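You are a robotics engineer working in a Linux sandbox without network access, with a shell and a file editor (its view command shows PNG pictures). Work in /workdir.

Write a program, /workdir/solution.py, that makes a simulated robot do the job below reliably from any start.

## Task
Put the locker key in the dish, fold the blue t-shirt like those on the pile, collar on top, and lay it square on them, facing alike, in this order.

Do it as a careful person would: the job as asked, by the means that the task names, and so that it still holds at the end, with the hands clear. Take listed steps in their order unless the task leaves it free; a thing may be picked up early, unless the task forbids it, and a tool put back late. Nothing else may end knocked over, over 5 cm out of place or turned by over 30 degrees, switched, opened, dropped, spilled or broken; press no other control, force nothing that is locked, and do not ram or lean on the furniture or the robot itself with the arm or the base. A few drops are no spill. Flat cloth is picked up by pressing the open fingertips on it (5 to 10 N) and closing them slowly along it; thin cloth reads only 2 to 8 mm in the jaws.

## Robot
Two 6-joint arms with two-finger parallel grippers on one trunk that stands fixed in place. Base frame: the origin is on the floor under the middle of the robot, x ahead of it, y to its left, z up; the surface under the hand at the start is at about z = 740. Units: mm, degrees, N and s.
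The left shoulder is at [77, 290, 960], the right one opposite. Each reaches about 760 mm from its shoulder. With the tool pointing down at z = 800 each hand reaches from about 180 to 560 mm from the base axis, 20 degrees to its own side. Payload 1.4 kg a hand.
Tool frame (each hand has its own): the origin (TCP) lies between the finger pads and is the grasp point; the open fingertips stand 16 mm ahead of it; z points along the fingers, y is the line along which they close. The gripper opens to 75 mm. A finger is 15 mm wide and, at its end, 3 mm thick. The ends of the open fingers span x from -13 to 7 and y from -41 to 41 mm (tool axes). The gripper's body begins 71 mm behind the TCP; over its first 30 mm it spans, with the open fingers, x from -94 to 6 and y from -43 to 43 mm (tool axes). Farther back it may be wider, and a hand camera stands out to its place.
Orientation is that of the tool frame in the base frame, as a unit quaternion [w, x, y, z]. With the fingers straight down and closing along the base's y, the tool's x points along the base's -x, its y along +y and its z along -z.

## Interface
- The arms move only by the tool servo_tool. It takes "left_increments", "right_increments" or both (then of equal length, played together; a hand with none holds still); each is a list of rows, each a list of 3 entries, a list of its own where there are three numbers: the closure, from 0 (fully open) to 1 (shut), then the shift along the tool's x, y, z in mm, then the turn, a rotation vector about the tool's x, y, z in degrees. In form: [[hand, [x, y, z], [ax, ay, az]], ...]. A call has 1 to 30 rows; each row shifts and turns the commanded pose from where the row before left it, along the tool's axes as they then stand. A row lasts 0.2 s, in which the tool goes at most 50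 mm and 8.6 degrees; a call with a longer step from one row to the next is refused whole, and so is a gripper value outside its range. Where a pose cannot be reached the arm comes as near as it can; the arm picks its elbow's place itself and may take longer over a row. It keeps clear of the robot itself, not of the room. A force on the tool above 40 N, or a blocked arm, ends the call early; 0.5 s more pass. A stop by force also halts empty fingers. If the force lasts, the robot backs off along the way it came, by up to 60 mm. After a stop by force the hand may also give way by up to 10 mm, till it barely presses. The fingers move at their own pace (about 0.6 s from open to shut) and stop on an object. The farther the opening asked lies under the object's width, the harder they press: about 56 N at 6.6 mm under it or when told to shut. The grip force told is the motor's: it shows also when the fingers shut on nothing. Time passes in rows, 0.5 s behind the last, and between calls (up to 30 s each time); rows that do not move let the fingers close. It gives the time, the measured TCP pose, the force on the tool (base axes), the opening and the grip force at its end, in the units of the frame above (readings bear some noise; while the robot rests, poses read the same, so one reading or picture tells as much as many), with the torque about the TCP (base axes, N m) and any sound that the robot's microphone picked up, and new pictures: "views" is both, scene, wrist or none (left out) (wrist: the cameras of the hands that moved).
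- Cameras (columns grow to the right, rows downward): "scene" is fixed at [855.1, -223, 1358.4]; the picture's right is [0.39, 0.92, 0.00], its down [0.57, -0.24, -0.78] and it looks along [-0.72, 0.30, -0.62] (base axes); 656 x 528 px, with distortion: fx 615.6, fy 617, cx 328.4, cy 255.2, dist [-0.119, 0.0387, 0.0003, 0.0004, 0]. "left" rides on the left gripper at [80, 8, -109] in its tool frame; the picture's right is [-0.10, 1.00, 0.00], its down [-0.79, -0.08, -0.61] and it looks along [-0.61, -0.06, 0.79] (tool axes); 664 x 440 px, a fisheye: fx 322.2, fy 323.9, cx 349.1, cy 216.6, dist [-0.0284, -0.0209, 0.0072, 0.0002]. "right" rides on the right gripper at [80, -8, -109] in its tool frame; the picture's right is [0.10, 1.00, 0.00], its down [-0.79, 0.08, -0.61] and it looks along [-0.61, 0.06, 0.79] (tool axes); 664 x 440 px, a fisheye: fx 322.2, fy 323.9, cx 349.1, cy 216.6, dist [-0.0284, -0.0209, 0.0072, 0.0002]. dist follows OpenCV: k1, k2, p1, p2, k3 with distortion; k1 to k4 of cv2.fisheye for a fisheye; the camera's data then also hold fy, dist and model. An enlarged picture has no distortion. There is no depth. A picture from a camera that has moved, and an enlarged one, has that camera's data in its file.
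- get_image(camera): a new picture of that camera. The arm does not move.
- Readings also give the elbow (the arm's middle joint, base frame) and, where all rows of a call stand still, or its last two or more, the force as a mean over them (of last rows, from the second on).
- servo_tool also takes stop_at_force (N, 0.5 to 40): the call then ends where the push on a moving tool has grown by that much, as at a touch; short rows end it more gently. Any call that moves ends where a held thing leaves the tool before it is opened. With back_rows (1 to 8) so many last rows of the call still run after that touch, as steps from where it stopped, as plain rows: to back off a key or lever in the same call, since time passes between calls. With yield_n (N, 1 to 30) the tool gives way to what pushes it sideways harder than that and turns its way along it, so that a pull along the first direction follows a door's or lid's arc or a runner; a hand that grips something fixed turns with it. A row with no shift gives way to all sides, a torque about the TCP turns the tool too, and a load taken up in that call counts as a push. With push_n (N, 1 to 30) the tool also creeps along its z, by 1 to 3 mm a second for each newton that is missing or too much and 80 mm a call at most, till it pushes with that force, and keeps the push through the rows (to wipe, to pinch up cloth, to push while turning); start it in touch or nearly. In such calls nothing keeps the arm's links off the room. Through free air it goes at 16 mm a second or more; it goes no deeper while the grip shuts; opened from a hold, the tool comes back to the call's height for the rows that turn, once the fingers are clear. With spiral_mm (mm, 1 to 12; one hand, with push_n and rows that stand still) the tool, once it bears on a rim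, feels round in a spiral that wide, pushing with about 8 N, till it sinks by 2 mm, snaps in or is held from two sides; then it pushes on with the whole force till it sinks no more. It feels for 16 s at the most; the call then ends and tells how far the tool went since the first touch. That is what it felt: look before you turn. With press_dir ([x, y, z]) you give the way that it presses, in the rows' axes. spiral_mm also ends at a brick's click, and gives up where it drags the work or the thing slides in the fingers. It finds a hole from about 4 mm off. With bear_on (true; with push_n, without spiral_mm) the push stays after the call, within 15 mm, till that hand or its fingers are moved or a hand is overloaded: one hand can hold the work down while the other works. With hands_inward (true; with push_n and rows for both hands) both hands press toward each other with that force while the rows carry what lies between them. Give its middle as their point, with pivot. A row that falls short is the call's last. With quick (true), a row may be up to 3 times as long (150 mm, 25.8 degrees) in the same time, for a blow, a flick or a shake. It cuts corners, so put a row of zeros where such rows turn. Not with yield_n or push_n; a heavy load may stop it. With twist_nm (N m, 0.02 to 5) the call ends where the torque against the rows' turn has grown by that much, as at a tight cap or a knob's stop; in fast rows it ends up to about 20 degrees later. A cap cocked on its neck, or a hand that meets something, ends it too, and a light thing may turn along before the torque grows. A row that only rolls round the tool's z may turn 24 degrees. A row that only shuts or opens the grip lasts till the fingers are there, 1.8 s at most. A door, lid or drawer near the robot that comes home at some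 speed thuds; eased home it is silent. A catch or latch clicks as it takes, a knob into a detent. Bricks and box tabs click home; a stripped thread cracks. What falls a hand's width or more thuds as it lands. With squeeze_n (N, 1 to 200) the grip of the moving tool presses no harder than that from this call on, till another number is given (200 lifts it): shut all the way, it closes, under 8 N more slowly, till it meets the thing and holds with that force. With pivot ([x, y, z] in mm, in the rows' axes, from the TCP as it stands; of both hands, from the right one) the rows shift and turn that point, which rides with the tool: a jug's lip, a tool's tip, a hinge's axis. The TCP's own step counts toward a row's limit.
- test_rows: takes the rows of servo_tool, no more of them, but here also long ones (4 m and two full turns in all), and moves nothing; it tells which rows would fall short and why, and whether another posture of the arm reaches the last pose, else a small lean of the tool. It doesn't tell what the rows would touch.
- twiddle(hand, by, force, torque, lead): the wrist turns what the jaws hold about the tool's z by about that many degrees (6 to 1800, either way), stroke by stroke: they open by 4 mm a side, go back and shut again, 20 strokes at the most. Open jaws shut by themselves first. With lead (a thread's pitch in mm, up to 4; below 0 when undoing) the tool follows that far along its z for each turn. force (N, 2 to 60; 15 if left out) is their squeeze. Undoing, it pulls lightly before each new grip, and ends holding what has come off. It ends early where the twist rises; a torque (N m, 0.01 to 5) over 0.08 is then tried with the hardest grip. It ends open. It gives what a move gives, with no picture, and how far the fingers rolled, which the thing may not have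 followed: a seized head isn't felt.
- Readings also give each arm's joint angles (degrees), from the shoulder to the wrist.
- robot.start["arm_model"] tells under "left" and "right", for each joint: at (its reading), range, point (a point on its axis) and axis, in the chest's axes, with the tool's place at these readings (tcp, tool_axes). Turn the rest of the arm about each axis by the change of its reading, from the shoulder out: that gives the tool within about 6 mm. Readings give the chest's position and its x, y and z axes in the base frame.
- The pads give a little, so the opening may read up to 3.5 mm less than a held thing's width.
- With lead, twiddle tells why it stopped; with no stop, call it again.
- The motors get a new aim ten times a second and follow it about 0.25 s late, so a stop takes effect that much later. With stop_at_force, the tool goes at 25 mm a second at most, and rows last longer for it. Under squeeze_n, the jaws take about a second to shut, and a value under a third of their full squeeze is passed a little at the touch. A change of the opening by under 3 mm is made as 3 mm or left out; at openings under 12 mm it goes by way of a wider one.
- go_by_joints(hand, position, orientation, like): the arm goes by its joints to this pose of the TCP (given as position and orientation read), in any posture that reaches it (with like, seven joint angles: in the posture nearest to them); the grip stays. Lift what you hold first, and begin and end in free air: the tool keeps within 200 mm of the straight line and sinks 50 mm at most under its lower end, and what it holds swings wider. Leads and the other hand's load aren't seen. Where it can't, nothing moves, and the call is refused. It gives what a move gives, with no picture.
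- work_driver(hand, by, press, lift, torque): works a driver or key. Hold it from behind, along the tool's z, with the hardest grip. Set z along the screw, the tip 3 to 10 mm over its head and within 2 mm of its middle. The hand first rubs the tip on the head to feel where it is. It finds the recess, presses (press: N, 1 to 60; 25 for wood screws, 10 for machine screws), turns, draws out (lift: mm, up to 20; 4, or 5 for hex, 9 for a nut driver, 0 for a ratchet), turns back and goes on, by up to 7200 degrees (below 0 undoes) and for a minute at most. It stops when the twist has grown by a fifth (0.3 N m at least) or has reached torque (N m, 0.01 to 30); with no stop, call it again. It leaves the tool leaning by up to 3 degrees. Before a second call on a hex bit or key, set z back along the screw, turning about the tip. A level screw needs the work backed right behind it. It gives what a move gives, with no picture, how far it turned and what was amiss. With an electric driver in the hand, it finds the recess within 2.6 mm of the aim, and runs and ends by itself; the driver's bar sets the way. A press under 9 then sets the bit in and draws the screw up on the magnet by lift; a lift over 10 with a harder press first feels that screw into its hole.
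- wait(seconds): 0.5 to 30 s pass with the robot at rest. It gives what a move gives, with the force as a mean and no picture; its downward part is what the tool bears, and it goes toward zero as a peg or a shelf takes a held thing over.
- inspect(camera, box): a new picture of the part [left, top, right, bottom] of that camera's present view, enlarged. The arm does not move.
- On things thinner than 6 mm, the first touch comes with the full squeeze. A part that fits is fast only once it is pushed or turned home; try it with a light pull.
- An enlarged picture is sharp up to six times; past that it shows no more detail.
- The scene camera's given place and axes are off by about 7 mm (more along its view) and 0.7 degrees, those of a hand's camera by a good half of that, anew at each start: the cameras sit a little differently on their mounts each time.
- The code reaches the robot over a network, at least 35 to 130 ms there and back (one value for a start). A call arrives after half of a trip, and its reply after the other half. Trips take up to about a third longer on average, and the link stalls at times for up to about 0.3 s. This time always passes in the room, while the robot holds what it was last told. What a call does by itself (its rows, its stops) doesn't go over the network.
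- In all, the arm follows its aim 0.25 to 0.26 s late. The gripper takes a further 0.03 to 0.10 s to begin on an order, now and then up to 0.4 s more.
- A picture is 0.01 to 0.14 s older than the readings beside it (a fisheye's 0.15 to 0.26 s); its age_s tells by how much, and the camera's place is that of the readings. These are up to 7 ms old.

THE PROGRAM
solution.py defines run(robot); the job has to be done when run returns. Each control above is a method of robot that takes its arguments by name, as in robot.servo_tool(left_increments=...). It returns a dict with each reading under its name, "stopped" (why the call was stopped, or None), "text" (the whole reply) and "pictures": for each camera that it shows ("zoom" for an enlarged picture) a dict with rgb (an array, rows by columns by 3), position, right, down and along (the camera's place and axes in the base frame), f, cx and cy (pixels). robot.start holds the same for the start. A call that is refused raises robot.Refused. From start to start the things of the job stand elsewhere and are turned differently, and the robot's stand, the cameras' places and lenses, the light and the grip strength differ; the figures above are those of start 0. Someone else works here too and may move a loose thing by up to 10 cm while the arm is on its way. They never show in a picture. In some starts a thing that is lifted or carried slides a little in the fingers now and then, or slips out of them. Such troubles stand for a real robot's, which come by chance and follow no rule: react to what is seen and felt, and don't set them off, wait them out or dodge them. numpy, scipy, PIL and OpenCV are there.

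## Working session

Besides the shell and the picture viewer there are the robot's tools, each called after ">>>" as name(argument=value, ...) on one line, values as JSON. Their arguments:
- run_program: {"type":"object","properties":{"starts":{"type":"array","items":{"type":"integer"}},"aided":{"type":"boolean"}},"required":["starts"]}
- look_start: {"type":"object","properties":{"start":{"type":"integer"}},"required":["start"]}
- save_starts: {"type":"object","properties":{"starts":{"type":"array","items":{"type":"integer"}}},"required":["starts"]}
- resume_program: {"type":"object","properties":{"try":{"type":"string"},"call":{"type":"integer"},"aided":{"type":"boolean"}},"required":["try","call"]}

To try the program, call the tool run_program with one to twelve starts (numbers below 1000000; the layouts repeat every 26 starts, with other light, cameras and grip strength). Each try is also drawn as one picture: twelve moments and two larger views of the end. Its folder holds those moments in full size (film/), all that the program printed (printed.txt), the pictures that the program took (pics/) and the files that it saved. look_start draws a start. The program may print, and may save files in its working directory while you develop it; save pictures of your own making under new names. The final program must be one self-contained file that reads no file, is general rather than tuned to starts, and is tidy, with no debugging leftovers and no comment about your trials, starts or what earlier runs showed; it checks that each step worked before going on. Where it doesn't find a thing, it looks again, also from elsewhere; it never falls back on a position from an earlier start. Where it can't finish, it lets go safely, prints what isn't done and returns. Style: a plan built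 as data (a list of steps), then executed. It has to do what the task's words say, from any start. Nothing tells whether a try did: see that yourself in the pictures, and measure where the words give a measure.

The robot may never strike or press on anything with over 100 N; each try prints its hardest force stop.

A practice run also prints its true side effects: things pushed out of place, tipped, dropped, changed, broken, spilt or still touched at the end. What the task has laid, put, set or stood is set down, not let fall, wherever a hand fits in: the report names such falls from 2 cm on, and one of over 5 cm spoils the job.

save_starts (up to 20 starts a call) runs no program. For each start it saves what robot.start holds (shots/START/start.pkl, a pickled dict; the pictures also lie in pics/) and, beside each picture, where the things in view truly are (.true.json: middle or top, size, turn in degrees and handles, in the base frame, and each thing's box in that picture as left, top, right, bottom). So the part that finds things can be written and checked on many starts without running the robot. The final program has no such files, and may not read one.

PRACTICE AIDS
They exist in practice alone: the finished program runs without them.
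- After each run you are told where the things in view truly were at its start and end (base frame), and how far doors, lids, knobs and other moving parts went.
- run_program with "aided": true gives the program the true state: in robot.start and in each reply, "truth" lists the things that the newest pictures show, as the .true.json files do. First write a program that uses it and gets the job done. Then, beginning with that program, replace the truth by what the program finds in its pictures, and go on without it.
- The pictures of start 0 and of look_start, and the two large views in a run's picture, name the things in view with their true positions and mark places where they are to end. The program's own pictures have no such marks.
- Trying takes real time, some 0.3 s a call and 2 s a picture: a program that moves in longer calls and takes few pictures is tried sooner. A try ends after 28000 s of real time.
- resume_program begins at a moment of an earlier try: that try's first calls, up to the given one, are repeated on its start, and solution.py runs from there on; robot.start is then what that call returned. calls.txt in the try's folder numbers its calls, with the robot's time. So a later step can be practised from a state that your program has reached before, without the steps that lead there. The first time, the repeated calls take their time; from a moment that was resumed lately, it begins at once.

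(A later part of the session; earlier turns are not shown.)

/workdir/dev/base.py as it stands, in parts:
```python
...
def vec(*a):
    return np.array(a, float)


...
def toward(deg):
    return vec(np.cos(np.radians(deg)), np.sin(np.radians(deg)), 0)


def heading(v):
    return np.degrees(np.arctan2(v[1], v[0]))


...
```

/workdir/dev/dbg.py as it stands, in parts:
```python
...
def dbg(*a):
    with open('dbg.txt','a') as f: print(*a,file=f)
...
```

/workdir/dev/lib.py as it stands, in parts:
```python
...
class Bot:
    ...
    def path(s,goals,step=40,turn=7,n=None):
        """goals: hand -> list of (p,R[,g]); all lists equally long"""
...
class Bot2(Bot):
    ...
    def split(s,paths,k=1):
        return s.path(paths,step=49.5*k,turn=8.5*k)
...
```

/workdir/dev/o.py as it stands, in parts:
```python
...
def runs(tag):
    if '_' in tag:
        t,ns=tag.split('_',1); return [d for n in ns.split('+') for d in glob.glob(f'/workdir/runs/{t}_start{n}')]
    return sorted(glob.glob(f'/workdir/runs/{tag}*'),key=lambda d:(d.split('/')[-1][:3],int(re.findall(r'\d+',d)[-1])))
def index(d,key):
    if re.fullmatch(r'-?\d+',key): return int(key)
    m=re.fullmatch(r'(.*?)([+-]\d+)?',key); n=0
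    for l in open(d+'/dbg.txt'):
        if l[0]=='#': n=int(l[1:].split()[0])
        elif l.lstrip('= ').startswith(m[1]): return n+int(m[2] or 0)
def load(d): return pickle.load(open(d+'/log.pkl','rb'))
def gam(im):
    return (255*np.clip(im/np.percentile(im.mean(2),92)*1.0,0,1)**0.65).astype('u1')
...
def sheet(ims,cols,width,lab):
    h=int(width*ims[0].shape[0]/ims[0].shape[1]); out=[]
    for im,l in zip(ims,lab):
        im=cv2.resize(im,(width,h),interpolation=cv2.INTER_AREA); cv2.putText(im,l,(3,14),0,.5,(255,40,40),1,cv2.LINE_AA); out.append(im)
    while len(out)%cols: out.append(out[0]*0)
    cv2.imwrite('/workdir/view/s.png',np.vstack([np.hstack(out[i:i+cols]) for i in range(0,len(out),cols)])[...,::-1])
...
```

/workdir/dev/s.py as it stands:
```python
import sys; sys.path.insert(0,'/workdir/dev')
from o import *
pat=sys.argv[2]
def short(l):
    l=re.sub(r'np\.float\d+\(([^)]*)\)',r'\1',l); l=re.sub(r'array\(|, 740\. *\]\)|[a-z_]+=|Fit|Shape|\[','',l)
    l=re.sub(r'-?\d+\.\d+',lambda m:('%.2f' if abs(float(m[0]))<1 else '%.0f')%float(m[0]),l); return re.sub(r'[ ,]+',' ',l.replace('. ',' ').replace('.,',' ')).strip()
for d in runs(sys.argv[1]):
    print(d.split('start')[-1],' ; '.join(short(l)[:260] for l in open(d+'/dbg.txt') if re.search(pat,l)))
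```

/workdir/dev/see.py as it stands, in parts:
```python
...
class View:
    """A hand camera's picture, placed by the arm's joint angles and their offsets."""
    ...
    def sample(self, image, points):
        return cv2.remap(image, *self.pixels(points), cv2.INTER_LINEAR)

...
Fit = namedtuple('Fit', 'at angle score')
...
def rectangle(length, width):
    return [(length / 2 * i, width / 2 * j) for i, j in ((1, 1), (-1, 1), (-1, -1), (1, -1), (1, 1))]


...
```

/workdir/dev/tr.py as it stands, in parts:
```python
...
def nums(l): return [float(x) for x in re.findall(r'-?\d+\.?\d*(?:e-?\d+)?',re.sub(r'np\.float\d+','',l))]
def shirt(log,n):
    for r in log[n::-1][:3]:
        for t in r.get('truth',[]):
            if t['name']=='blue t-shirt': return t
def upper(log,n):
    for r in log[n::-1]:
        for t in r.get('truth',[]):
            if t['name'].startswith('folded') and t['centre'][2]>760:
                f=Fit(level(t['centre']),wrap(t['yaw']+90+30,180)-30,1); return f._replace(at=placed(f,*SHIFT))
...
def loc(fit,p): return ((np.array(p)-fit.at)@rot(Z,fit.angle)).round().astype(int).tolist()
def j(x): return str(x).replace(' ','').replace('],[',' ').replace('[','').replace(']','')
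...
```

>>> run_program(starts=[312,341,371,399,427,455,484,511,541,568,596,623], aided=true)

```text
start 312: the program ran to its end; ended at 399 s after 146 calls; force stops 0; side effects: none; picture: runs/023_start312/film.png
truly, at the start (base frame, mm): locker key middle [303.0, -184.0, 748.0], turned 86.0 degrees; dish top [340.0, 257.0, 744.0], turned -86.0 degrees; blue t-shirt middle [467.0, -84.0, 755.0], its own corners (two of the hem, then the upper outer ends) [[648.0, 204.0, 742.0], [287.0, 176.0, 742.0], [372.0, -88.0, 741.0], [561.0, -69.0, 741.0]], the middle of its top edge [453.0, -171.0, 772.0], 39% lying open; dish middle [340.0, 257.0, 752.0], turned -86.0 degrees
truly, at the end (base frame, mm): locker key middle [338.0, 264.0, 752.0], turned 147.0 degrees; dish top [342.0, 263.0, 744.0], turned -87.0 degrees; blue t-shirt middle [490.0, -565.0, 790.0], its own corners (two of the hem, then the upper outer ends) [[628.0, -514.0, 781.0], [647.0, -630.0, 781.0], [525.0, -532.0, 787.0], [544.0, -591.0, 780.0]], the middle of its top edge [658.0, -546.0, 784.0], 28% lying open

start 341: the program ran to its end; ended at 511 s after 244 calls; force stops 1, the hardest at 40 N; side effects: crew pile was pushed out of place; picture: runs/023_start341/film.png
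truly, at the start (base frame, mm): locker key middle [339.0, -194.0, 748.0], turned 101.0 degrees; dish top [479.0, 390.0, 744.0], turned -88.0 degrees; blue t-shirt middle [467.0, 16.0, 755.0], its own corners (two of the hem, then the upper outer ends) [[648.0, 304.0, 742.0], [287.0, 276.0, 742.0], [372.0, 12.0, 741.0], [561.0, 31.0, 741.0]], the middle of its top edge [453.0, -71.0, 772.0], 39% lying open; dish middle [479.0, 390.0, 752.0], turned -88.0 degrees
truly, at the end (base frame, mm): locker key middle [489.0, 501.0, 752.0], turned 176.0 degrees; dish top [480.0, 480.0, 744.0], turned -89.0 degrees; blue t-shirt middle [475.0, -359.0, 796.0], its own corners (two of the hem, then the upper outer ends) [[535.0, -450.0, 781.0], [483.0, -459.0, 784.0], [530.0, -386.0, 806.0], [486.0, -417.0, 780.0]], the middle of its top edge [567.0, -504.0, 781.0], 27% lying open
the pile does not come where it should

start 371: the program ran to its end; ended at 353 s after 128 calls; force stops 0; side effects: none; picture: runs/023_start371/film.png
truly, at the start (base frame, mm): locker key middle [302.0, -99.0, 748.0], turned 104.0 degrees; dish top [357.0, 350.0, 744.0], turned -92.0 degrees; blue t-shirt middle [467.0, 16.0, 755.0], its own corners (two of the hem, then the upper outer ends) [[648.0, 304.0, 742.0], [287.0, 276.0, 742.0], [372.0, 12.0, 741.0], [561.0, 31.0, 741.0]], the middle of its top edge [453.0, -71.0, 772.0], 39% lying open; dish middle [357.0, 350.0, 752.0], turned -92.0 degrees; folded blue t-shirt middle [491.0, -405.0, 769.0], turned -86.0 degrees; folded blue t-shirt middle [507.0, -408.0, 749.0], turned -89.0 degrees
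truly, at the end (base frame, mm): locker key middle [354.0, 346.0, 752.0], turned 175.0 degrees; dish top [357.0, 351.0, 744.0], turned -92.0 degrees; blue t-shirt middle [470.0, -420.0, 791.0], its own corners (two of the hem, then the upper outer ends) [[610.0, -398.0, 781.0], [636.0, -517.0, 781.0], [512.0, -394.0, 788.0], [506.0, -445.0, 780.0]], the middle of its top edge [640.0, -408.0, 782.0], 29% lying open

start 399: the program ran to its end; ended at 348 s after 133 calls; force stops 0; side effects: none; picture: runs/023_start399/film.png
truly, at the start (base frame, mm): locker key middle [435.0, -188.0, 748.0], turned 86.0 degrees; dish top [456.0, 374.0, 744.0], turned -128.0 degrees; blue t-shirt middle [567.0, 16.0, 755.0], its own corners (two of the hem, then the upper outer ends) [[748.0, 304.0, 742.0], [387.0, 276.0, 742.0], [472.0, 12.0, 741.0], [661.0, 31.0, 741.0]], the middle of its top edge [553.0, -71.0, 772.0], 39% lying open; dish middle [456.0, 374.0, 752.0], turned -128.0 degrees; folded blue t-shirt middle [566.0, -418.0, 769.0], turned -80.0 degrees; folded blue t-shirt middle [582.0, -414.0, 749.0], turned -83.0 degrees
truly, at the end (base frame, mm): locker key middle [456.0, 380.0, 752.0], turned 157.0 degrees; dish top [453.0, 381.0, 744.0], turned -129.0 degrees; blue t-shirt middle [545.0, -396.0, 791.0], its own corners (two of the hem, then the upper outer ends) [[651.0, -373.0, 781.0], [698.0, -479.0, 781.0], [601.0, -366.0, 788.0], [580.0, -417.0, 780.0]], the middle of its top edge [723.0, -386.0, 781.0], 30% lying open

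start 427: the program ran to its end; ended at 209 s after 66 calls; force stops 0; side effects: crew pile was pushed out of place; picture: runs/023_start427/film.png
truly, at the start (base frame, mm): locker key middle [320.0, -144.0, 748.0], turned 106.0 degrees; dish top [393.0, 340.0, 744.0], turned -109.0 degrees; blue t-shirt middle [467.0, -34.0, 755.0], its own corners (two of the hem, then the upper outer ends) [[648.0, 254.0, 742.0], [287.0, 226.0, 742.0], [372.0, -38.0, 741.0], [561.0, -19.0, 741.0]], the middle of its top edge [453.0, -121.0, 772.0], 39% lying open; dish middle [393.0, 340.0, 752.0], turned -109.0 degrees; folded blue t-shirt middle [543.0, -500.0, 769.0], turned -80.0 degrees; folded blue t-shirt middle [559.0, -497.0, 749.0], turned -82.0 degrees
truly, at the end (base frame, mm): locker key middle [387.0, 487.0, 752.0], turned 168.0 degrees; dish top [389.0, 492.0, 744.0], turned -111.0 degrees; blue t-shirt middle [492.0, 163.0, 749.0], its own corners (two of the hem, then the upper outer ends) [[250.0, 378.0, 742.0], [262.0, -61.0, 747.0], [690.0, -87.0, 744.0], [687.0, 383.0, 756.0]], the middle of its top edge [667.0, 162.0, 742.0], 63% lying open
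the shirt does not lie flat, chest up

start 455: the program ran to its end; ended at 353 s after 131 calls; force stops 0; side effects: none; picture: runs/023_start455/film.png
truly, at the start (base frame, mm): locker key middle [300.0, -273.0, 748.0], turned 57.0 degrees; dish top [384.0, 335.0, 744.0], turned -73.0 degrees; blue t-shirt middle [467.0, -34.0, 755.0], its own corners (two of the hem, then the upper outer ends) [[648.0, 254.0, 742.0], [287.0, 226.0, 742.0], [372.0, -38.0, 741.0], [561.0, -19.0, 741.0]], the middle of its top edge [453.0, -121.0, 772.0], 39% lying open; dish middle [384.0, 335.0, 752.0], turned -73.0 degrees
truly, at the end (base frame, mm): locker key middle [388.0, 331.0, 752.0], turned 148.0 degrees; dish top [392.0, 335.0, 744.0], turned -72.0 degrees; blue t-shirt middle [529.0, -509.0, 793.0], its own corners (two of the hem, then the upper outer ends) [[651.0, -454.0, 781.0], [650.0, -557.0, 782.0], [564.0, -468.0, 805.0], [618.0, -469.0, 781.0]], the middle of its top edge [703.0, -453.0, 781.0], 29% lying open

start 484: the program ran to its end; ended at 242 s after 80 calls; force stops 0; side effects: crew pile was pushed out of place; picture: runs/023_start484/film.png
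truly, at the start (base frame, mm): locker key middle [367.0, -302.0, 748.0], turned 67.0 degrees; dish top [380.0, 266.0, 744.0], turned -117.0 degrees; blue t-shirt middle [467.0, -84.0, 755.0], its own corners (two of the hem, then the upper outer ends) [[648.0, 204.0, 742.0], [287.0, 176.0, 742.0], [372.0, -88.0, 741.0], [561.0, -69.0, 741.0]], the middle of its top edge [453.0, -171.0, 772.0], 39% lying open; dish middle [380.0, 266.0, 752.0], turned -117.0 degrees; folded blue t-shirt middle [476.0, -539.0, 769.0], turned -88.0 degrees; folded blue t-shirt middle [494.0, -545.0, 749.0], turned -91.0 degrees
truly, at the end (base frame, mm): locker key middle [365.0, 481.0, 752.0], turned 146.0 degrees; dish top [372.0, 485.0, 744.0], turned -116.0 degrees; blue t-shirt middle [460.0, -384.0, 786.0], its own corners (two of the hem, then the upper outer ends) [[539.0, -436.0, 781.0], [434.0, -543.0, 760.0], [368.0, -597.0, 747.0], [487.0, -401.0, 780.0]], the middle of its top edge [475.0, -512.0, 787.0], 29% lying open
the pile is not in sight

start 511: the program ran to its end; ended at 355 s after 126 calls; force stops 0; side effects: none; picture: runs/023_start511/film.png
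truly, at the start (base frame, mm): locker key middle [405.0, -176.0, 748.0], turned 88.0 degrees; dish top [511.0, 437.0, 744.0], turned -70.0 degrees; blue t-shirt middle [517.0, 16.0, 755.0], its own corners (two of the hem, then the upper outer ends) [[698.0, 304.0, 742.0], [337.0, 276.0, 742.0], [422.0, 12.0, 741.0], [611.0, 31.0, 741.0]], the middle of its top edge [503.0, -71.0, 772.0], 39% lying open; dish middle [511.0, 437.0, 752.0], turned -70.0 degrees
truly, at the end (base frame, mm): locker key middle [509.0, 441.0, 752.0], turned 161.0 degrees; dish top [508.0, 439.0, 744.0], turned -70.0 degrees; blue t-shirt middle [571.0, -418.0, 793.0], its own corners (two of the hem, then the upper outer ends) [[710.0, -378.0, 780.0], [705.0, -466.0, 781.0], [605.0, -370.0, 793.0], [647.0, -442.0, 780.0]], the middle of its top edge [751.0, -400.0, 781.0], 29% lying open

start 541: the program ran to its end; ended at 458 s after 192 calls; force stops 2, the hardest at 40 N; side effects: none; picture: runs/023_start541/film.png
truly, at the start (base frame, mm): locker key middle [289.0, -116.0, 748.0], turned 91.0 degrees; dish top [354.0, 405.0, 744.0], turned -62.0 degrees; blue t-shirt middle [417.0, 16.0, 755.0], its own corners (two of the hem, then the upper outer ends) [[598.0, 304.0, 742.0], [237.0, 276.0, 742.0], [322.0, 12.0, 741.0], [511.0, 31.0, 741.0]], the middle of its top edge [403.0, -71.0, 772.0], 39% lying open; dish middle [354.0, 405.0, 752.0], turned -62.0 degrees
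truly, at the end (base frame, mm): locker key middle [351.0, 477.0, 752.0], turned 172.0 degrees; dish top [354.0, 483.0, 744.0], turned -63.0 degrees; blue t-shirt middle [406.0, -447.0, 790.0], its own corners (two of the hem, then the upper outer ends) [[543.0, -429.0, 781.0], [514.0, -549.0, 796.0], [447.0, -444.0, 789.0], [464.0, -481.0, 789.0]], the middle of its top edge [589.0, -437.0, 781.0], 30% lying open
the pile does not come where it should

start 568: the program ran to its end; ended at 373 s after 142 calls; force stops 0; side effects: none; picture: runs/023_start568/film.png
truly, at the start (base frame, mm): locker key middle [291.0, -192.0, 748.0], turned 66.0 degrees; dish top [380.0, 447.0, 744.0], turned -77.0 degrees; blue t-shirt middle [467.0, 16.0, 755.0], its own corners (two of the hem, then the upper outer ends) [[648.0, 304.0, 742.0], [287.0, 276.0, 742.0], [372.0, 12.0, 741.0], [561.0, 31.0, 741.0]], the middle of its top edge [453.0, -71.0, 772.0], 39% lying open; dish middle [380.0, 447.0, 752.0], turned -77.0 degrees
truly, at the end (base frame, mm): locker key middle [378.0, 449.0, 752.0], turned 168.0 degrees; dish top [382.0, 450.0, 744.0], turned -78.0 degrees; blue t-shirt middle [449.0, -407.0, 794.0], its own corners (two of the hem, then the upper outer ends) [[571.0, -417.0, 788.0], [553.0, -483.0, 781.0], [490.0, -377.0, 797.0], [527.0, -444.0, 780.0]], the middle of its top edge [609.0, -421.0, 781.0], 27% lying open

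start 596: the program ran to its end; ended at 356 s after 132 calls; force stops 0; side effects: none; picture: runs/023_start596/film.png
truly, at the start (base frame, mm): locker key middle [328.0, -306.0, 748.0], turned 100.0 degrees; dish top [479.0, 326.0, 744.0], turned -75.0 degrees; blue t-shirt middle [467.0, -84.0, 755.0], its own corners (two of the hem, then the upper outer ends) [[648.0, 204.0, 742.0], [287.0, 176.0, 742.0], [372.0, -88.0, 741.0], [561.0, -69.0, 741.0]], the middle of its top edge [453.0, -171.0, 772.0], 39% lying open; dish middle [479.0, 326.0, 752.0], turned -75.0 degrees; folded blue t-shirt middle [542.0, -533.0, 769.0], turned -82.0 degrees; folded blue t-shirt middle [558.0, -530.0, 749.0], turned -85.0 degrees
truly, at the end (base frame, mm): locker key middle [481.0, 321.0, 752.0], turned -132.0 degrees; dish top [481.0, 326.0, 744.0], turned -75.0 degrees; blue t-shirt middle [526.0, -547.0, 791.0], its own corners (two of the hem, then the upper outer ends) [[677.0, -513.0, 781.0], [664.0, -621.0, 781.0], [552.0, -508.0, 795.0], [613.0, -566.0, 781.0]], the middle of its top edge [702.0, -545.0, 781.0], 28% lying open

start 623: the program ran to its end; ended at 414 s after 167 calls; force stops 0; side effects: none; picture: runs/023_start623/film.png
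truly, at the start (base frame, mm): locker key middle [364.0, -252.0, 748.0], turned 86.0 degrees; dish top [462.0, 310.0, 744.0], turned -61.0 degrees; blue t-shirt middle [517.0, -84.0, 755.0], its own corners (two of the hem, then the upper outer ends) [[698.0, 204.0, 742.0], [337.0, 176.0, 742.0], [422.0, -88.0, 741.0], [611.0, -69.0, 741.0]], the middle of its top edge [503.0, -171.0, 772.0], 39% lying open; dish middle [462.0, 310.0, 752.0], turned -61.0 degrees
truly, at the end (base frame, mm): locker key middle [465.0, 477.0, 752.0], turned 152.0 degrees; dish top [469.0, 485.0, 744.0], turned -60.0 degrees; blue t-shirt middle [509.0, -559.0, 787.0], its own corners (two of the hem, then the upper outer ends) [[622.0, -538.0, 784.0], [637.0, -665.0, 780.0], [517.0, -536.0, 791.0], [610.0, -575.0, 780.0]], the middle of its top edge [690.0, -564.0, 781.0], 31% lying open
the dish does not come where it should
```

```bash
cd /workdir; python3 dev/s.py 023 'TROUBLE|STOP|UNREACH|^floor|^corner' | cut -c1-250; python3 dev/tr.py 023 f; python3 dev/o.py 023 4 400 250,750,-600,-100 laid:r
```

```text
312 corner (286 174 -87 0.88) ; corner (490 184 -35 0.85) ; floor 9 ; floor 6 ; floor 9 ; floor 8
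341 corner (278 272 -87 0.87) ; corner (472 290 -38 0.86) ; floor 5 ; floor 5 ; floor 4 ; floor 5 ; floor 4 ; floor 5 ; floor 4 ; floor 5 ; floor 5 ; STOP the arm stopped: stopped in row 3 (right hand): the force on the tool passed its limit at 40 N 
371 corner (274 272 -87 0.87) ; corner (460 280 -35 0.87) ; floor 9 ; floor 9 ; floor 9
399 corner (388 266 -87 0.86) ; corner (580 296 -35 0.84) ; floor 4
427 corner (280 220 -87 0.88) ; corner (458 214 -32 0.86) ; TROUBLE the shirt does not lie flat chest up
455 corner (278 212 -87 0.88) ; corner (448 242 -38 0.80) ; floor 7 ; floor 8
484 corner (284 180 -87 0.87) ; corner (478 178 -44 0.84) ; TROUBLE the pile is not in sight
511 corner (320 276 -84 0.86) ; corner (516 310 -41 0.87) ; floor 7 ; floor 6 ; floor 5
541 corner (246 274 -81 0.60) ; corner (264 270 -87 0.48) ; corner (376 278 -32 0.58) ; corner (376 280 -32 0.61) ; floor 10 ; floor 8 ; STOP the arm stopped: stopped in row 3 (right hand): the force on the tool passed its limit at 40 N (the readings
568 corner (260 270 -84 0.86) ; corner (440 280 -35 0.85) ; floor 8 ; floor 7 ; floor 5 ; floor 7
596 corner (274 178 -87 0.88) ; corner (452 190 -29 0.78) ; floor 9 ; floor 7 ; floor 11
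623 corner (336 176 -87 0.86) ; corner (518 174 -35 0.71) ; floor 5 ; floor 3 ; floor 7 ; TROUBLE the dish does not come where it should
312 laid -163,125 -181,-146 140,-147 143,126 | neck 147,-34,44 | top 47 hem 124,118
341 laid -153,96 -180,-147 141,-135 148,116 | neck 153,2,41 | top 59 hem 92,77
371 laid -166,129 -173,-142 147,-151 152,119 | neck 151,-24,41 | top 45 hem 126,135
399 laid -179,143 -163,-138 149,-149 138,133 | neck 155,-21,41 | top 42 hem 88,120
455 laid -170,87 -179,-154 139,-146 152,128 | neck 165,-8,41 | top 43 hem 120,90
511 laid -164,108 -172,-149 135,-157 144,126 | neck 162,-16,41 | top 52 hem 128,110
541 laid -175,127 -175,-144 149,-136 149,125 | neck 159,-15,41 | top 44 hem 117,82
568 laid -154,110 -175,-149 132,-149 154,118 | neck 139,-21,42 | top 52 hem 105,91
596 laid -153,117 -177,-143 144,-154 169,117 | neck 167,-31,41 | top 40 hem 146,123
623 laid -172,111 -183,-154 137,-162 160,125 | neck 149,-45,41 | top 39 hem 95,101
missing /workdir/runs/023_start427 laid:r
missing /workdir/runs/023_start484 laid:r
```

View /workdir/view/s.png

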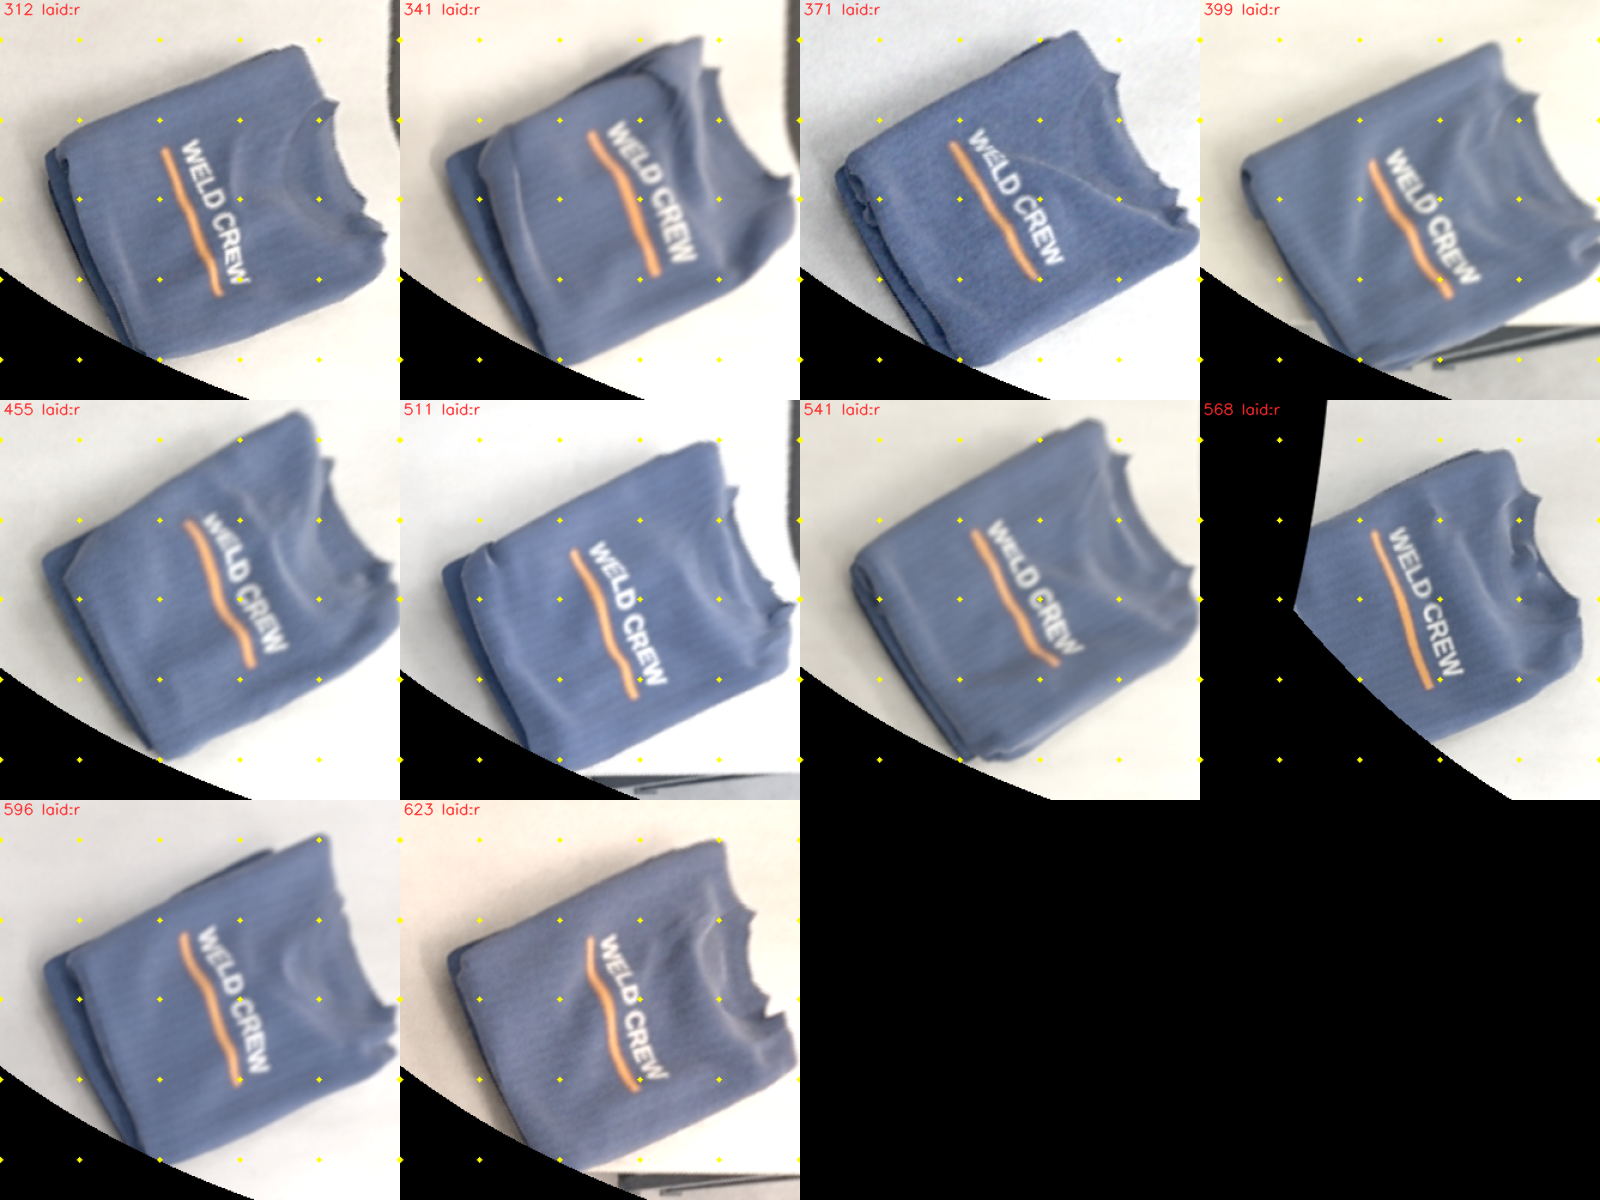

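```bash
cd /workdir; python3 dev/s.py 023 '^flat|^half|^close|^reach|^gaps' | cut -c1-330; cat > dev/u.py <<'E'
import sys; sys.path.insert(0,'/workdir/dev')
from tr import *
for d in runs(sys.argv[1]):
    log=load(d); name=d.split('start')[-1]; out=''
    for l in open(d+'/dbg.txt'):
        if l[0]=='#': n=int(l[1:].split()[0])
        v=nums(l) if l[0]!='#' else 0
        if l.startswith(('mark','sight')):
            pile=upper(log,n); out+=' %s(%s;%.0f)'%(l[0],j(loc(pile,vec(v[0],v[1],740))[:2]),v[3]-pile.angle)
        if l.startswith('close'):
            s=Fit(vec(v[0],v[1],740),v[3],1); k=vec(v[5],v[6],740); t=shirt(log,n)
            f=Fit(s.at,heading(k-s.at),1)
            out+=' | neck est %s true %s hem %s box %s'%(j(loc(f,k)[:2]),j(loc(f,t['neck'])[:2]),j([loc(f,p)[:2] for p in t['own_corners'][:2]]),j([loc(f,p)[:2] for p in t['corners'][:2]]))
    print(name,out)
E
python3 dev/u.py 023; python3 dev/o.py 023_312+341+484+623 4 400 230,750,-170,430 half:l close:l close:r half:r
```

```text
312 gaps 3] ; gaps 3] ; flat (610 134 6 176) {'left': 249 'right': 224} ; gaps 3 2] ; half (454 134 -4 171) -2 0.86 115 ; close (450 134 -4 177) (658 124 -1 0.62) ; reach 117 192 -3 ; gaps 8 5]
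341 gaps 3] ; gaps 3] ; flat (590 145 4 163) {'left': 231 'right': 220} ; gaps 3 3] ; half (467 123 -5 168) -7 0.88 149 ; close (471 118 -5 176) (668 108 -4 0.64) ; reach 159 186 -4 ; gaps 5 6]
371 gaps 3] ; gaps 2] ; flat (604 136 6 157) {'left': 238 'right': 221} ; gaps 4 3] ; half (459 133 -5 171) -2 0.89 122 ; close (453 127 -5 179) (666 112 -4 0.62) ; reach 123 190 -4 ; gaps 5 6]
399 gaps 4] ; gaps 5] ; flat (608 119 2 166) {'left': 240 'right': 221} ; gaps 3 5] ; half (476 127 -8 168) -4 0.83 126 ; close (470 129 -9 172) (670 86 -4 0.59) ; reach 116 201 -10 ; gaps 5 7]
427 gaps 2] ; gaps 4]
455 gaps 3] ; gaps 4] ; flat (590 140 6 161) {'left': 237 'right': 201} ; gaps 4 3] ; half (449 112 -7 171) -6 0.87 134 ; close (457 104 -8 178) (664 92 -6 0.68) ; reach 153 178 -4 ; gaps 4 8]
484 gaps 3] ; gaps 5] ; flat (624 135 5 167) {'left': 251 'right': 201} ; gaps 5 3] ; half (454 111 -7 171) -4 0.88 136 ; close (454 112 -7 181) (666 92 -5 0.66) ; reach 133 184 -5 ; gaps 8 6]
511 gaps 2] ; gaps 2] ; flat (610 147 4 163) {'left': 240 'right': 226} ; gaps 4 2] ; half (461 133 -4 171) -6 0.88 138 ; close (458 123 -4 182) (672 106 -5 0.62) ; reach 140 184 -5 ; gaps 4 7]
541 gaps 3] ; gaps 3] ; flat (595 122 6 180) {'left': 257 'right': 204} ; gaps 3 3] ; half (455 125 -5 171) -4 0.79 132 ; close (458 127 -4 179) (668 116 -4 0.62) ; reach 137 180 -3 ; gaps 5 5]
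568 gaps 3] ; gaps 4] ; flat (602 126 4 172) {'left': 241 'right': 220} ; gaps 3 8] ; half (462 117 -5 179) -3 0.85 139 ; close (458 106 -6 185) (660 102 -4 0.70) ; reach 152 178 -2 ; gaps 4 6]
596 gaps 4] ; gaps 4] ; flat (621 116 0.54 160) {'left': 240 'right': 192} ; gaps 4 4] ; half (448 124 -5 168) -4 0.89 124 ; close (448 119 -5 175) (662 116 -7 0.65) ; reach 133 180 -2 ; gaps 7 5]
623 gaps 3] ; gaps 3] ; flat (612 129 4 174) {'left': 250 'right': 190} ; gaps 3 5] ; half (449 114 -8 173) -3 0.86 135 ; close (452 118 -8 175) (658 110 -11 0.63) ; reach 139 178 -3 ; gaps 5 6]
312  m(-66,-1;-1) s(-55,-10;1) s(-49,-2;0) | neck est 208,0 true 208,2 hem 192,263 205,-214 box -123,241 -119,-229
341  m(-60,1;1) s(-58,-1;1) s(-49,-11;3) | neck est 197,0 true 206,1 hem 159,248 126,-223 box -129,257 -156,-223
371  m(-64,-11;-1) s(-54,-22;-0) s(-53,-14;0) | neck est 214,0 true 223,5 hem 173,249 217,-194 box -116,254 -108,-234
399  m(-58,12;1) s(-55,8;0) s(-52,10;0) | neck est 204,0 true 203,5 hem 117,293 211,-189 box -166,227 -108,-255
427 
455  m(-51,-1;1) s(-55,2;1) s(-41,-21;2) | neck est 207,0 true 215,4 hem 142,243 126,-199 box -117,274 -152,-204
484  m(-59,-22;-1) s(-49,-22;-0) s(-51,-17;1) | neck est 213,0 true 218,12 hem 151,270 180,-171 box -130,262 -119,-220
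511  m(-64,-5;1) s(-64,-4;2) s(-61,0;1) | neck est 215,0 true 228,-6 hem 178,250 150,-194 box -116,238 -128,-230
541  m(-70,-10;-1) s(-63,-20;0) s(-54,-15;1) | neck est 210,0 true 227,6 hem 173,241 158,-174 box -114,259 -122,-222
568  m(-74,-21;1) s(-63,-20;1) s(-66,-20;1) | neck est 202,0 true 225,-1 hem 159,255 162,-179 box -101,267 -133,-210
596  m(-62,-11;0) s(-57,-14;0) s(-44,-20;0) | neck est 214,0 true 226,-8 hem 201,246 188,-226 box -94,262 -130,-223
623  m(-62,1;-0) s(-52,1;-0) s(-55,6;-1) | neck est 207,0 true 208,-13 hem 105,258 161,-174 box -128,269 -143,-222
```

View /workdir/view/s.png

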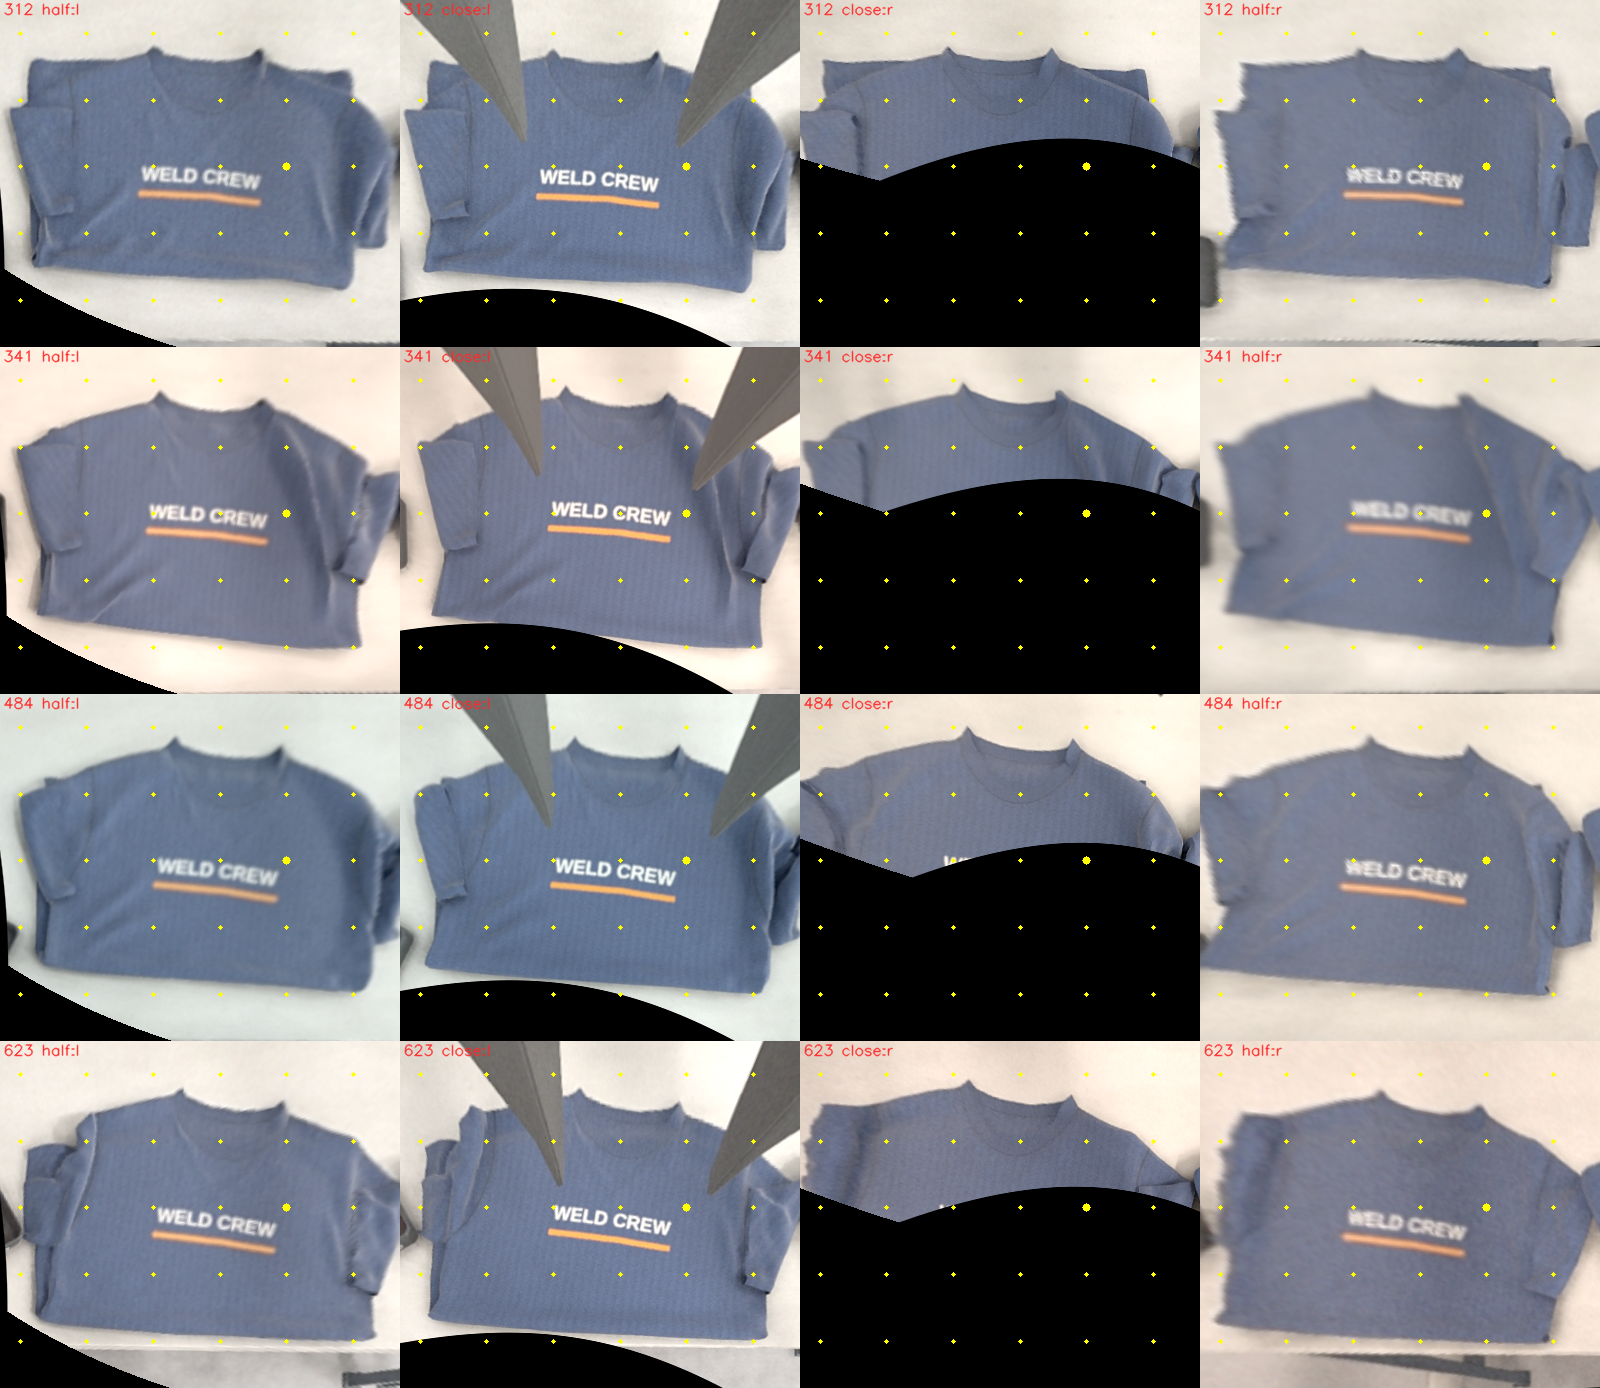

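```bash
cd /workdir; python3 - <<'E'
import sys; sys.path.insert(0,'/workdir/dev')
from tr import *
for d in runs('023'):
    log=load(d); n=index(d,'mark')
    if n is None: continue
    last=0
    for l in open(d+'/dbg.txt'):
        if l[0]=='#': m=int(l[1:].split()[0])
        if l.startswith('drag'): last=m+3
        if l.startswith('mark'): break
    print(d.split('start')[-1],'lastdrag',last,'mark',n,[(m,*[int(x) for x in t['centre'][:2]],int(t['yaw'])) for m in range(last-4,n+18) for t in log[m].get('truth',[]) if t['name'].startswith('folded') and t['centre'][2]>760 and 'pictures' in log[m] and log[m]['pictures']],log[-1]['chest position'])
E
python3 dev/o.py 023_427 3 520 200,900,-200,500 fetch_pile-6:l:r 'TROUBLE:l' TROUBLE:r; cp view/s.png view/a.png;  python3 dev/o.py 023_484 1 520 200,750,-700,-100 check+2:r;  python3 - <<'E'
import cv2,numpy as np,glob
a=cv2.imread('/workdir/view/a.png'); b=cv2.imread('/workdir/view/s.png')
h=max(a.shape[0],b.shape[0]); f=lambda i:np.pad(i,((0,h-i.shape[0]),(0,0),(0,0)))
cv2.imwrite('/workdir/view/s.png',np.hstack([f(a),f(b)])[:, -1560:])
E
```

```text
312 lastdrag 50 mark 58 [(59, 496, -368, -156), (61, 496, -368, -156), (63, 496, -368, -156)] [0.1, -0.0, 959.9]
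341 lastdrag 46 mark 54 [(55, 497, -367, -154), (57, 497, -367, -154), (59, 497, -367, -154)] [-0.1, -0.1, 960.1]
371 lastdrag 50 mark 58 [(59, 511, -354, -148), (61, 511, -354, -148), (63, 511, -354, -148)] [-0.1, 0.1, 959.9]
399 lastdrag 56 mark 64 [(65, 470, -374, -153), (67, 470, -374, -153), (69, 470, -374, -153)] [0.1, -0.1, 959.8]
455 lastdrag 60 mark 68 [(69, 506, -355, -151), (71, 506, -355, -151), (73, 506, -355, -151)] [-0.2, 0.0, 960.0]
484 lastdrag 52 mark 60 [(61, 510, -368, -154), (63, 510, -368, -154), (65, 510, -368, -154)] [-0.1, 0.2, 959.8]
511 lastdrag 46 mark 54 [(55, 489, -364, -155), (57, 489, -364, -155), (59, 489, -364, -155)] [0.1, 0.1, 959.9]
541 lastdrag 40 mark 48 [(49, 525, -374, -147), (51, 525, -374, -147), (53, 525, -374, -147)] [-0.1, -0.1, 959.8]
568 lastdrag 50 mark 58 [(59, 510, -374, -157), (61, 510, -374, -157), (63, 510, -374, -157)] [0.1, -0.1, 960.0]
596 lastdrag 52 mark 60 [(61, 502, -361, -153), (63, 502, -361, -153), (65, 502, -361, -153)] [0.1, -0.2, 959.9]
623 lastdrag 60 mark 68 [(69, 493, -368, -155), (71, 493, -368, -155), (73, 493, -368, -155)] [0.1, -0.1, 960.1]
```

View /workdir/view/s.png

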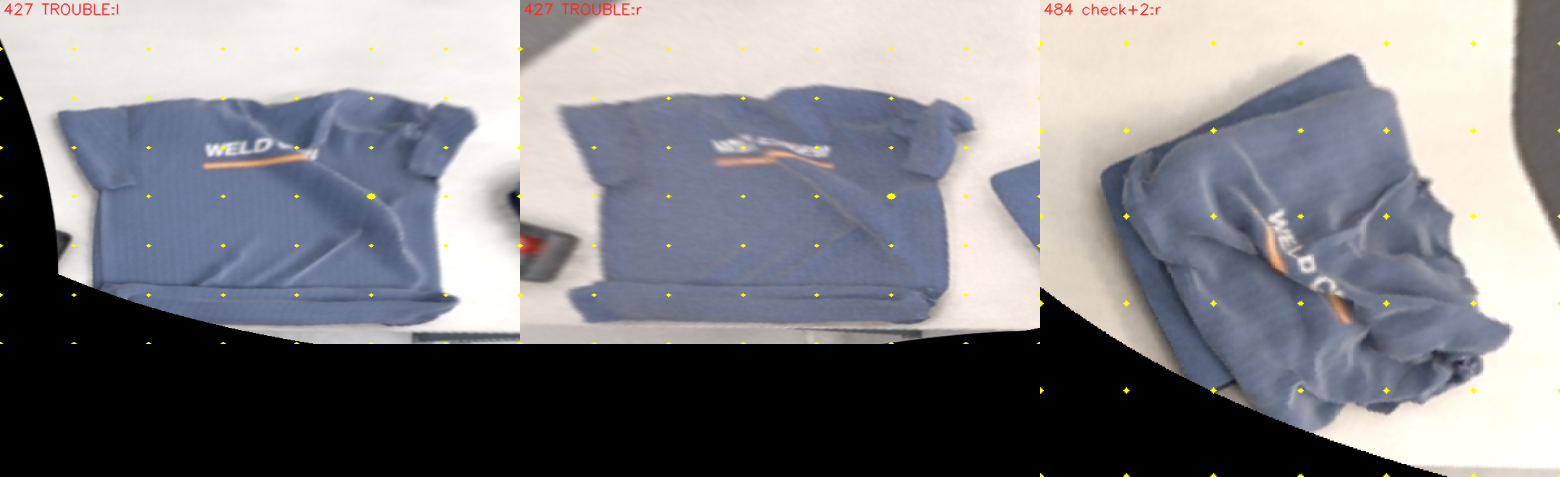

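```bash
cd /workdir; cat > dev/p.py <<'E'
import sys; sys.path.insert(0,'/workdir/dev')
from tr import *
def frame(w,f,z,res=.8,L=230,W=190):
    u,v=np.meshgrid(np.arange(L,-L,-res),np.arange(W,-W,-res),indexing='ij')
    P=f.at+u[...,None]*toward(f.angle)+v[...,None]*toward(f.angle+90); P[...,2]=z
    im=w.sample(gam(w.rgb),P)
    for x in range(-200,201,50):
        for y in range(-150,151,50): cv2.circle(im,(int((W-y)/res),int((L-x)/res)),2,(255,255,0),-1)
    cv2.rectangle(im,(int((W-143)/res),int((L-186)/res)),(int((W+143)/res),int((L+186)/res)),(255,0,0),1)
    return im
if __name__=='__main__':
  ims=[];lab=[]
  for d in runs(sys.argv[1]):
    log=load(d); n=index(d,'mark')
    for k,h in ((1,'right'),(3,'left')):
        w=View(log[n+k],h,log[-1]['offsets'][h]); f=upper(log,n+k)
        ims.append(frame(w,f,776)); lab.append(d.split('start')[-1]+h+str(loc(f,w.at)))
  sheet(ims,4,400,lab)
E
python3 dev/p.py 023_399+511; python3 dev/s.py 023 '^sight' | head -4;  awk '/^reach/,/== check/' runs/023_start484/dbg.txt | cut -c1-170
```

```text
312 sight ( 464 -321 740 ]) -65 168) ; sight ( 475 -324 740 ]) -66 171)
341 sight ( 471 -315 740.]) -63 169) ; sight ( 466 -328 740 ]) -61 171)
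371 sight ( 463 -320 740 ]) -58 168) ; sight ( 470 -316 740 ]) -58 168)
399 sight ( 452 -321 740 ]) -63 167) ; sight ( 455 -323 740 ]) -63 164)
reach 133.0 184.0 -5.344292645077306
choice [(-5, 14), (-5, 32)]
#66 t=200.8 (2s)  | l [331  -7 829] e[ 2 -2  8] F[ 1 -1  2] g56.1 | r [607 -19 831] e[1 0 5] F[-10  -7   0] g56.1  
#67 t=203.9 (32s)  | l [332  -8 762] e[ 15 -17  25] F[ 1 -2 10] g8.4 | r [614 -14 768] e[33 15 54] F[ 3  3 10] g6.1  
gaps [8.4, 6.1]
#68 t=208.1 (63s)  | l [ 297   21 1290] e[  2   0 -10] F[ 3 -1  3] g3.8 | r [ 507 -161 1301] e[  3   7 -14] F[-3  1 -5] g4.6  
#69 t=210.9 (25s)  | l [ 361 -269 1290] e[  4  -4 -19] F[-1  3 -5] g3.6 | r [ 449 -526 1328] e[ 2 11 -5] F[-2  3 -4] g4.4  
#70 t=217.7 (82s)  | l [ 327 -262  854] e[ 2 -1  5] F[-3 11  0] g3.4 | r [ 454 -532  858] e[1 4 2] F[ 2 -1  0] g4.4  
#71 t=218.6 (13s)  | l [ 298 -280  817] e[ 4 -5 10] F[-2 12  0] g3.4 | r [ 428 -548  819] e[2 2 5] F[1 0 1] g4.4  
#72 t=221.2 (26s)  | l [ 292 -266  918] e[  2   2 -18] F[-3  7 -3] g26.5 | r [ 427 -547  945] e[3 2 4] F[-5  5 -2] g26.2  
== check
```

View /workdir/view/s.png

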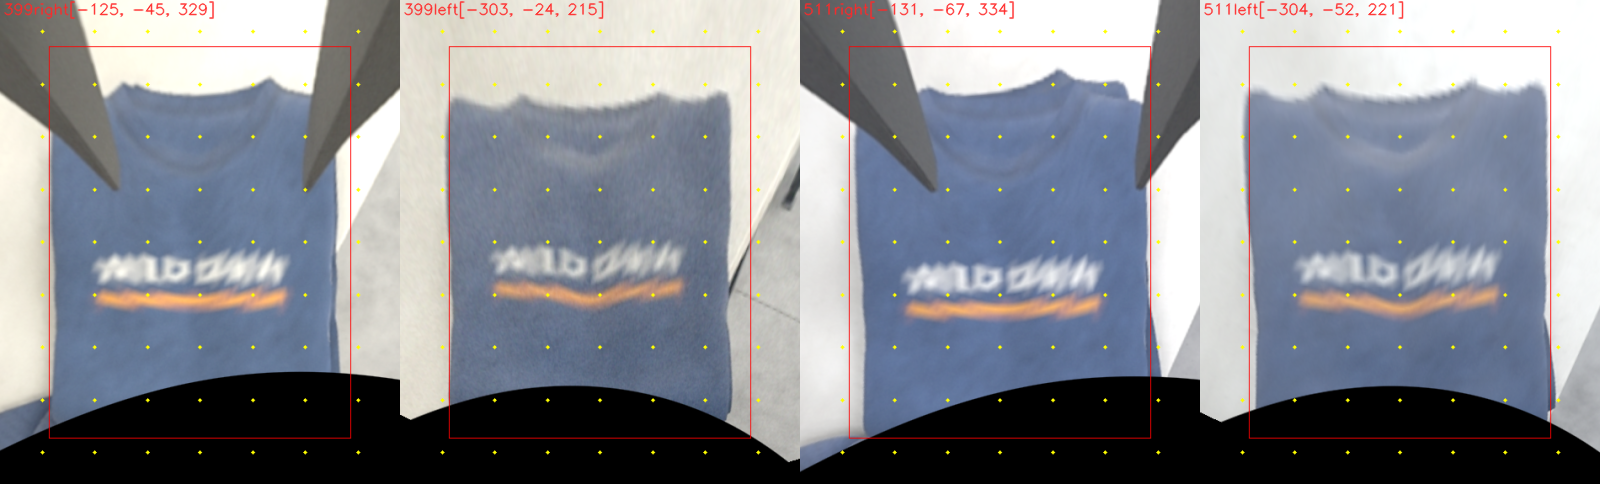

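```bash
cd /workdir; ls runs/023_start484/film; awk '/== check/,0' runs/023_start484/dbg.txt | cut -c1-150 | head -4; python3 - <<'E'
import sys; sys.path.insert(0,'/workdir/dev')
from tr import *
d='runs/023_start484'; log=load(d); pile=upper(log,61)
for n in range(66,76):
    t=shirt(log,n); print(n,log[n]['t'],t and ([loc(pile,p) for p in t['corners']],loc(pile,t['neck']),t['top_z']))
fs=sorted(glob.glob(d+'/film/*'))
ims=[cv2.imread(f)[...,::-1] for f in fs if 'end' not in f][-4:-1]+[gam(log[73]['pictures']['right']['rgb'])]
sheet(ims,4,400,[f.split('/')[-1] for f in fs][-4:])
E
```

```text
00_0s.png
01_21s.png
02_34s.png
03_52s.png
04_68s.png
05_85s.png
06_96s.png
07_120s.png
08_145s.png
09_180s.png
10_201s.png
11_242s.png
== check
#73 t=226.2 (40s) rl | l [ 295  436 1250] e[1 2 3] F[ 0  0 -1] g72.5 | r [ 310 -430 1265] e[ 2 -3  1] F[1 0 1] g75.0  
#74 t=231.6 (4s) r | l [ 295  436 1250] e[1 2 3] F[1 0 0] g72.5 | r [ 333  -90 1337] e[ 0 -1  1] F[ 1 -1  0] g75.0  
pile (array([ 484.3, -367.7,  740. ]), np.float64(-64.76550571846337)) None
66 200.8 ([[-747, 184, 20], [-329, -56, 7], [-173, 115, 7], [-664, 424, 10]], [-352, 352, 2], 778.0)
67 203.9 ([[-732, 166, 21], [-347, -50, 15], [-178, 121, 16], [-662, 411, 10]], [-343, 348, 2], 773.0)
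68 208.1 ([[-477, 8, 185], [-389, -70, 498], [-147, 147, 347], [-156, 155, 504]], [-165, 135, 425], 1306.0)
69 210.9 ([[-148, -34, 201], [-135, -150, 511], [180, -107, 387], [187, -101, 379]], [163, -108, 457], 1322.0)
70 217.7 ([[-188, 130, 74], [-168, -141, 46], [136, -113, 90], [148, 128, 59]], [148, -4, 43], 861.0)
71 218.6 ([[-185, 117, 60], [-173, -158, 34], [137, -138, 50], [137, 120, 59]], [150, -18, 41], 829.0)
72 221.2 ([[-185, 107, 67], [-137, -183, 40], [125, -159, 160], [132, 118, 54]], [144, -28, 93], 933.0)
73 226.2 ([[-151, 118, 41], [-108, -214, 18], [153, -247, 2], [123, 79, 64]], [114, -95, 47], 839.0)
74 231.6 ([[-151, 118, 41], [-108, -214, 18], [153, -247, 2], [123, 79, 64]], [114, -95, 47], 839.0)
75 234.2 ([[-151, 118, 41], [-108, -214, 18], [153, -247, 2], [123, 79, 64]], [114, -95, 47], 839.0)
```

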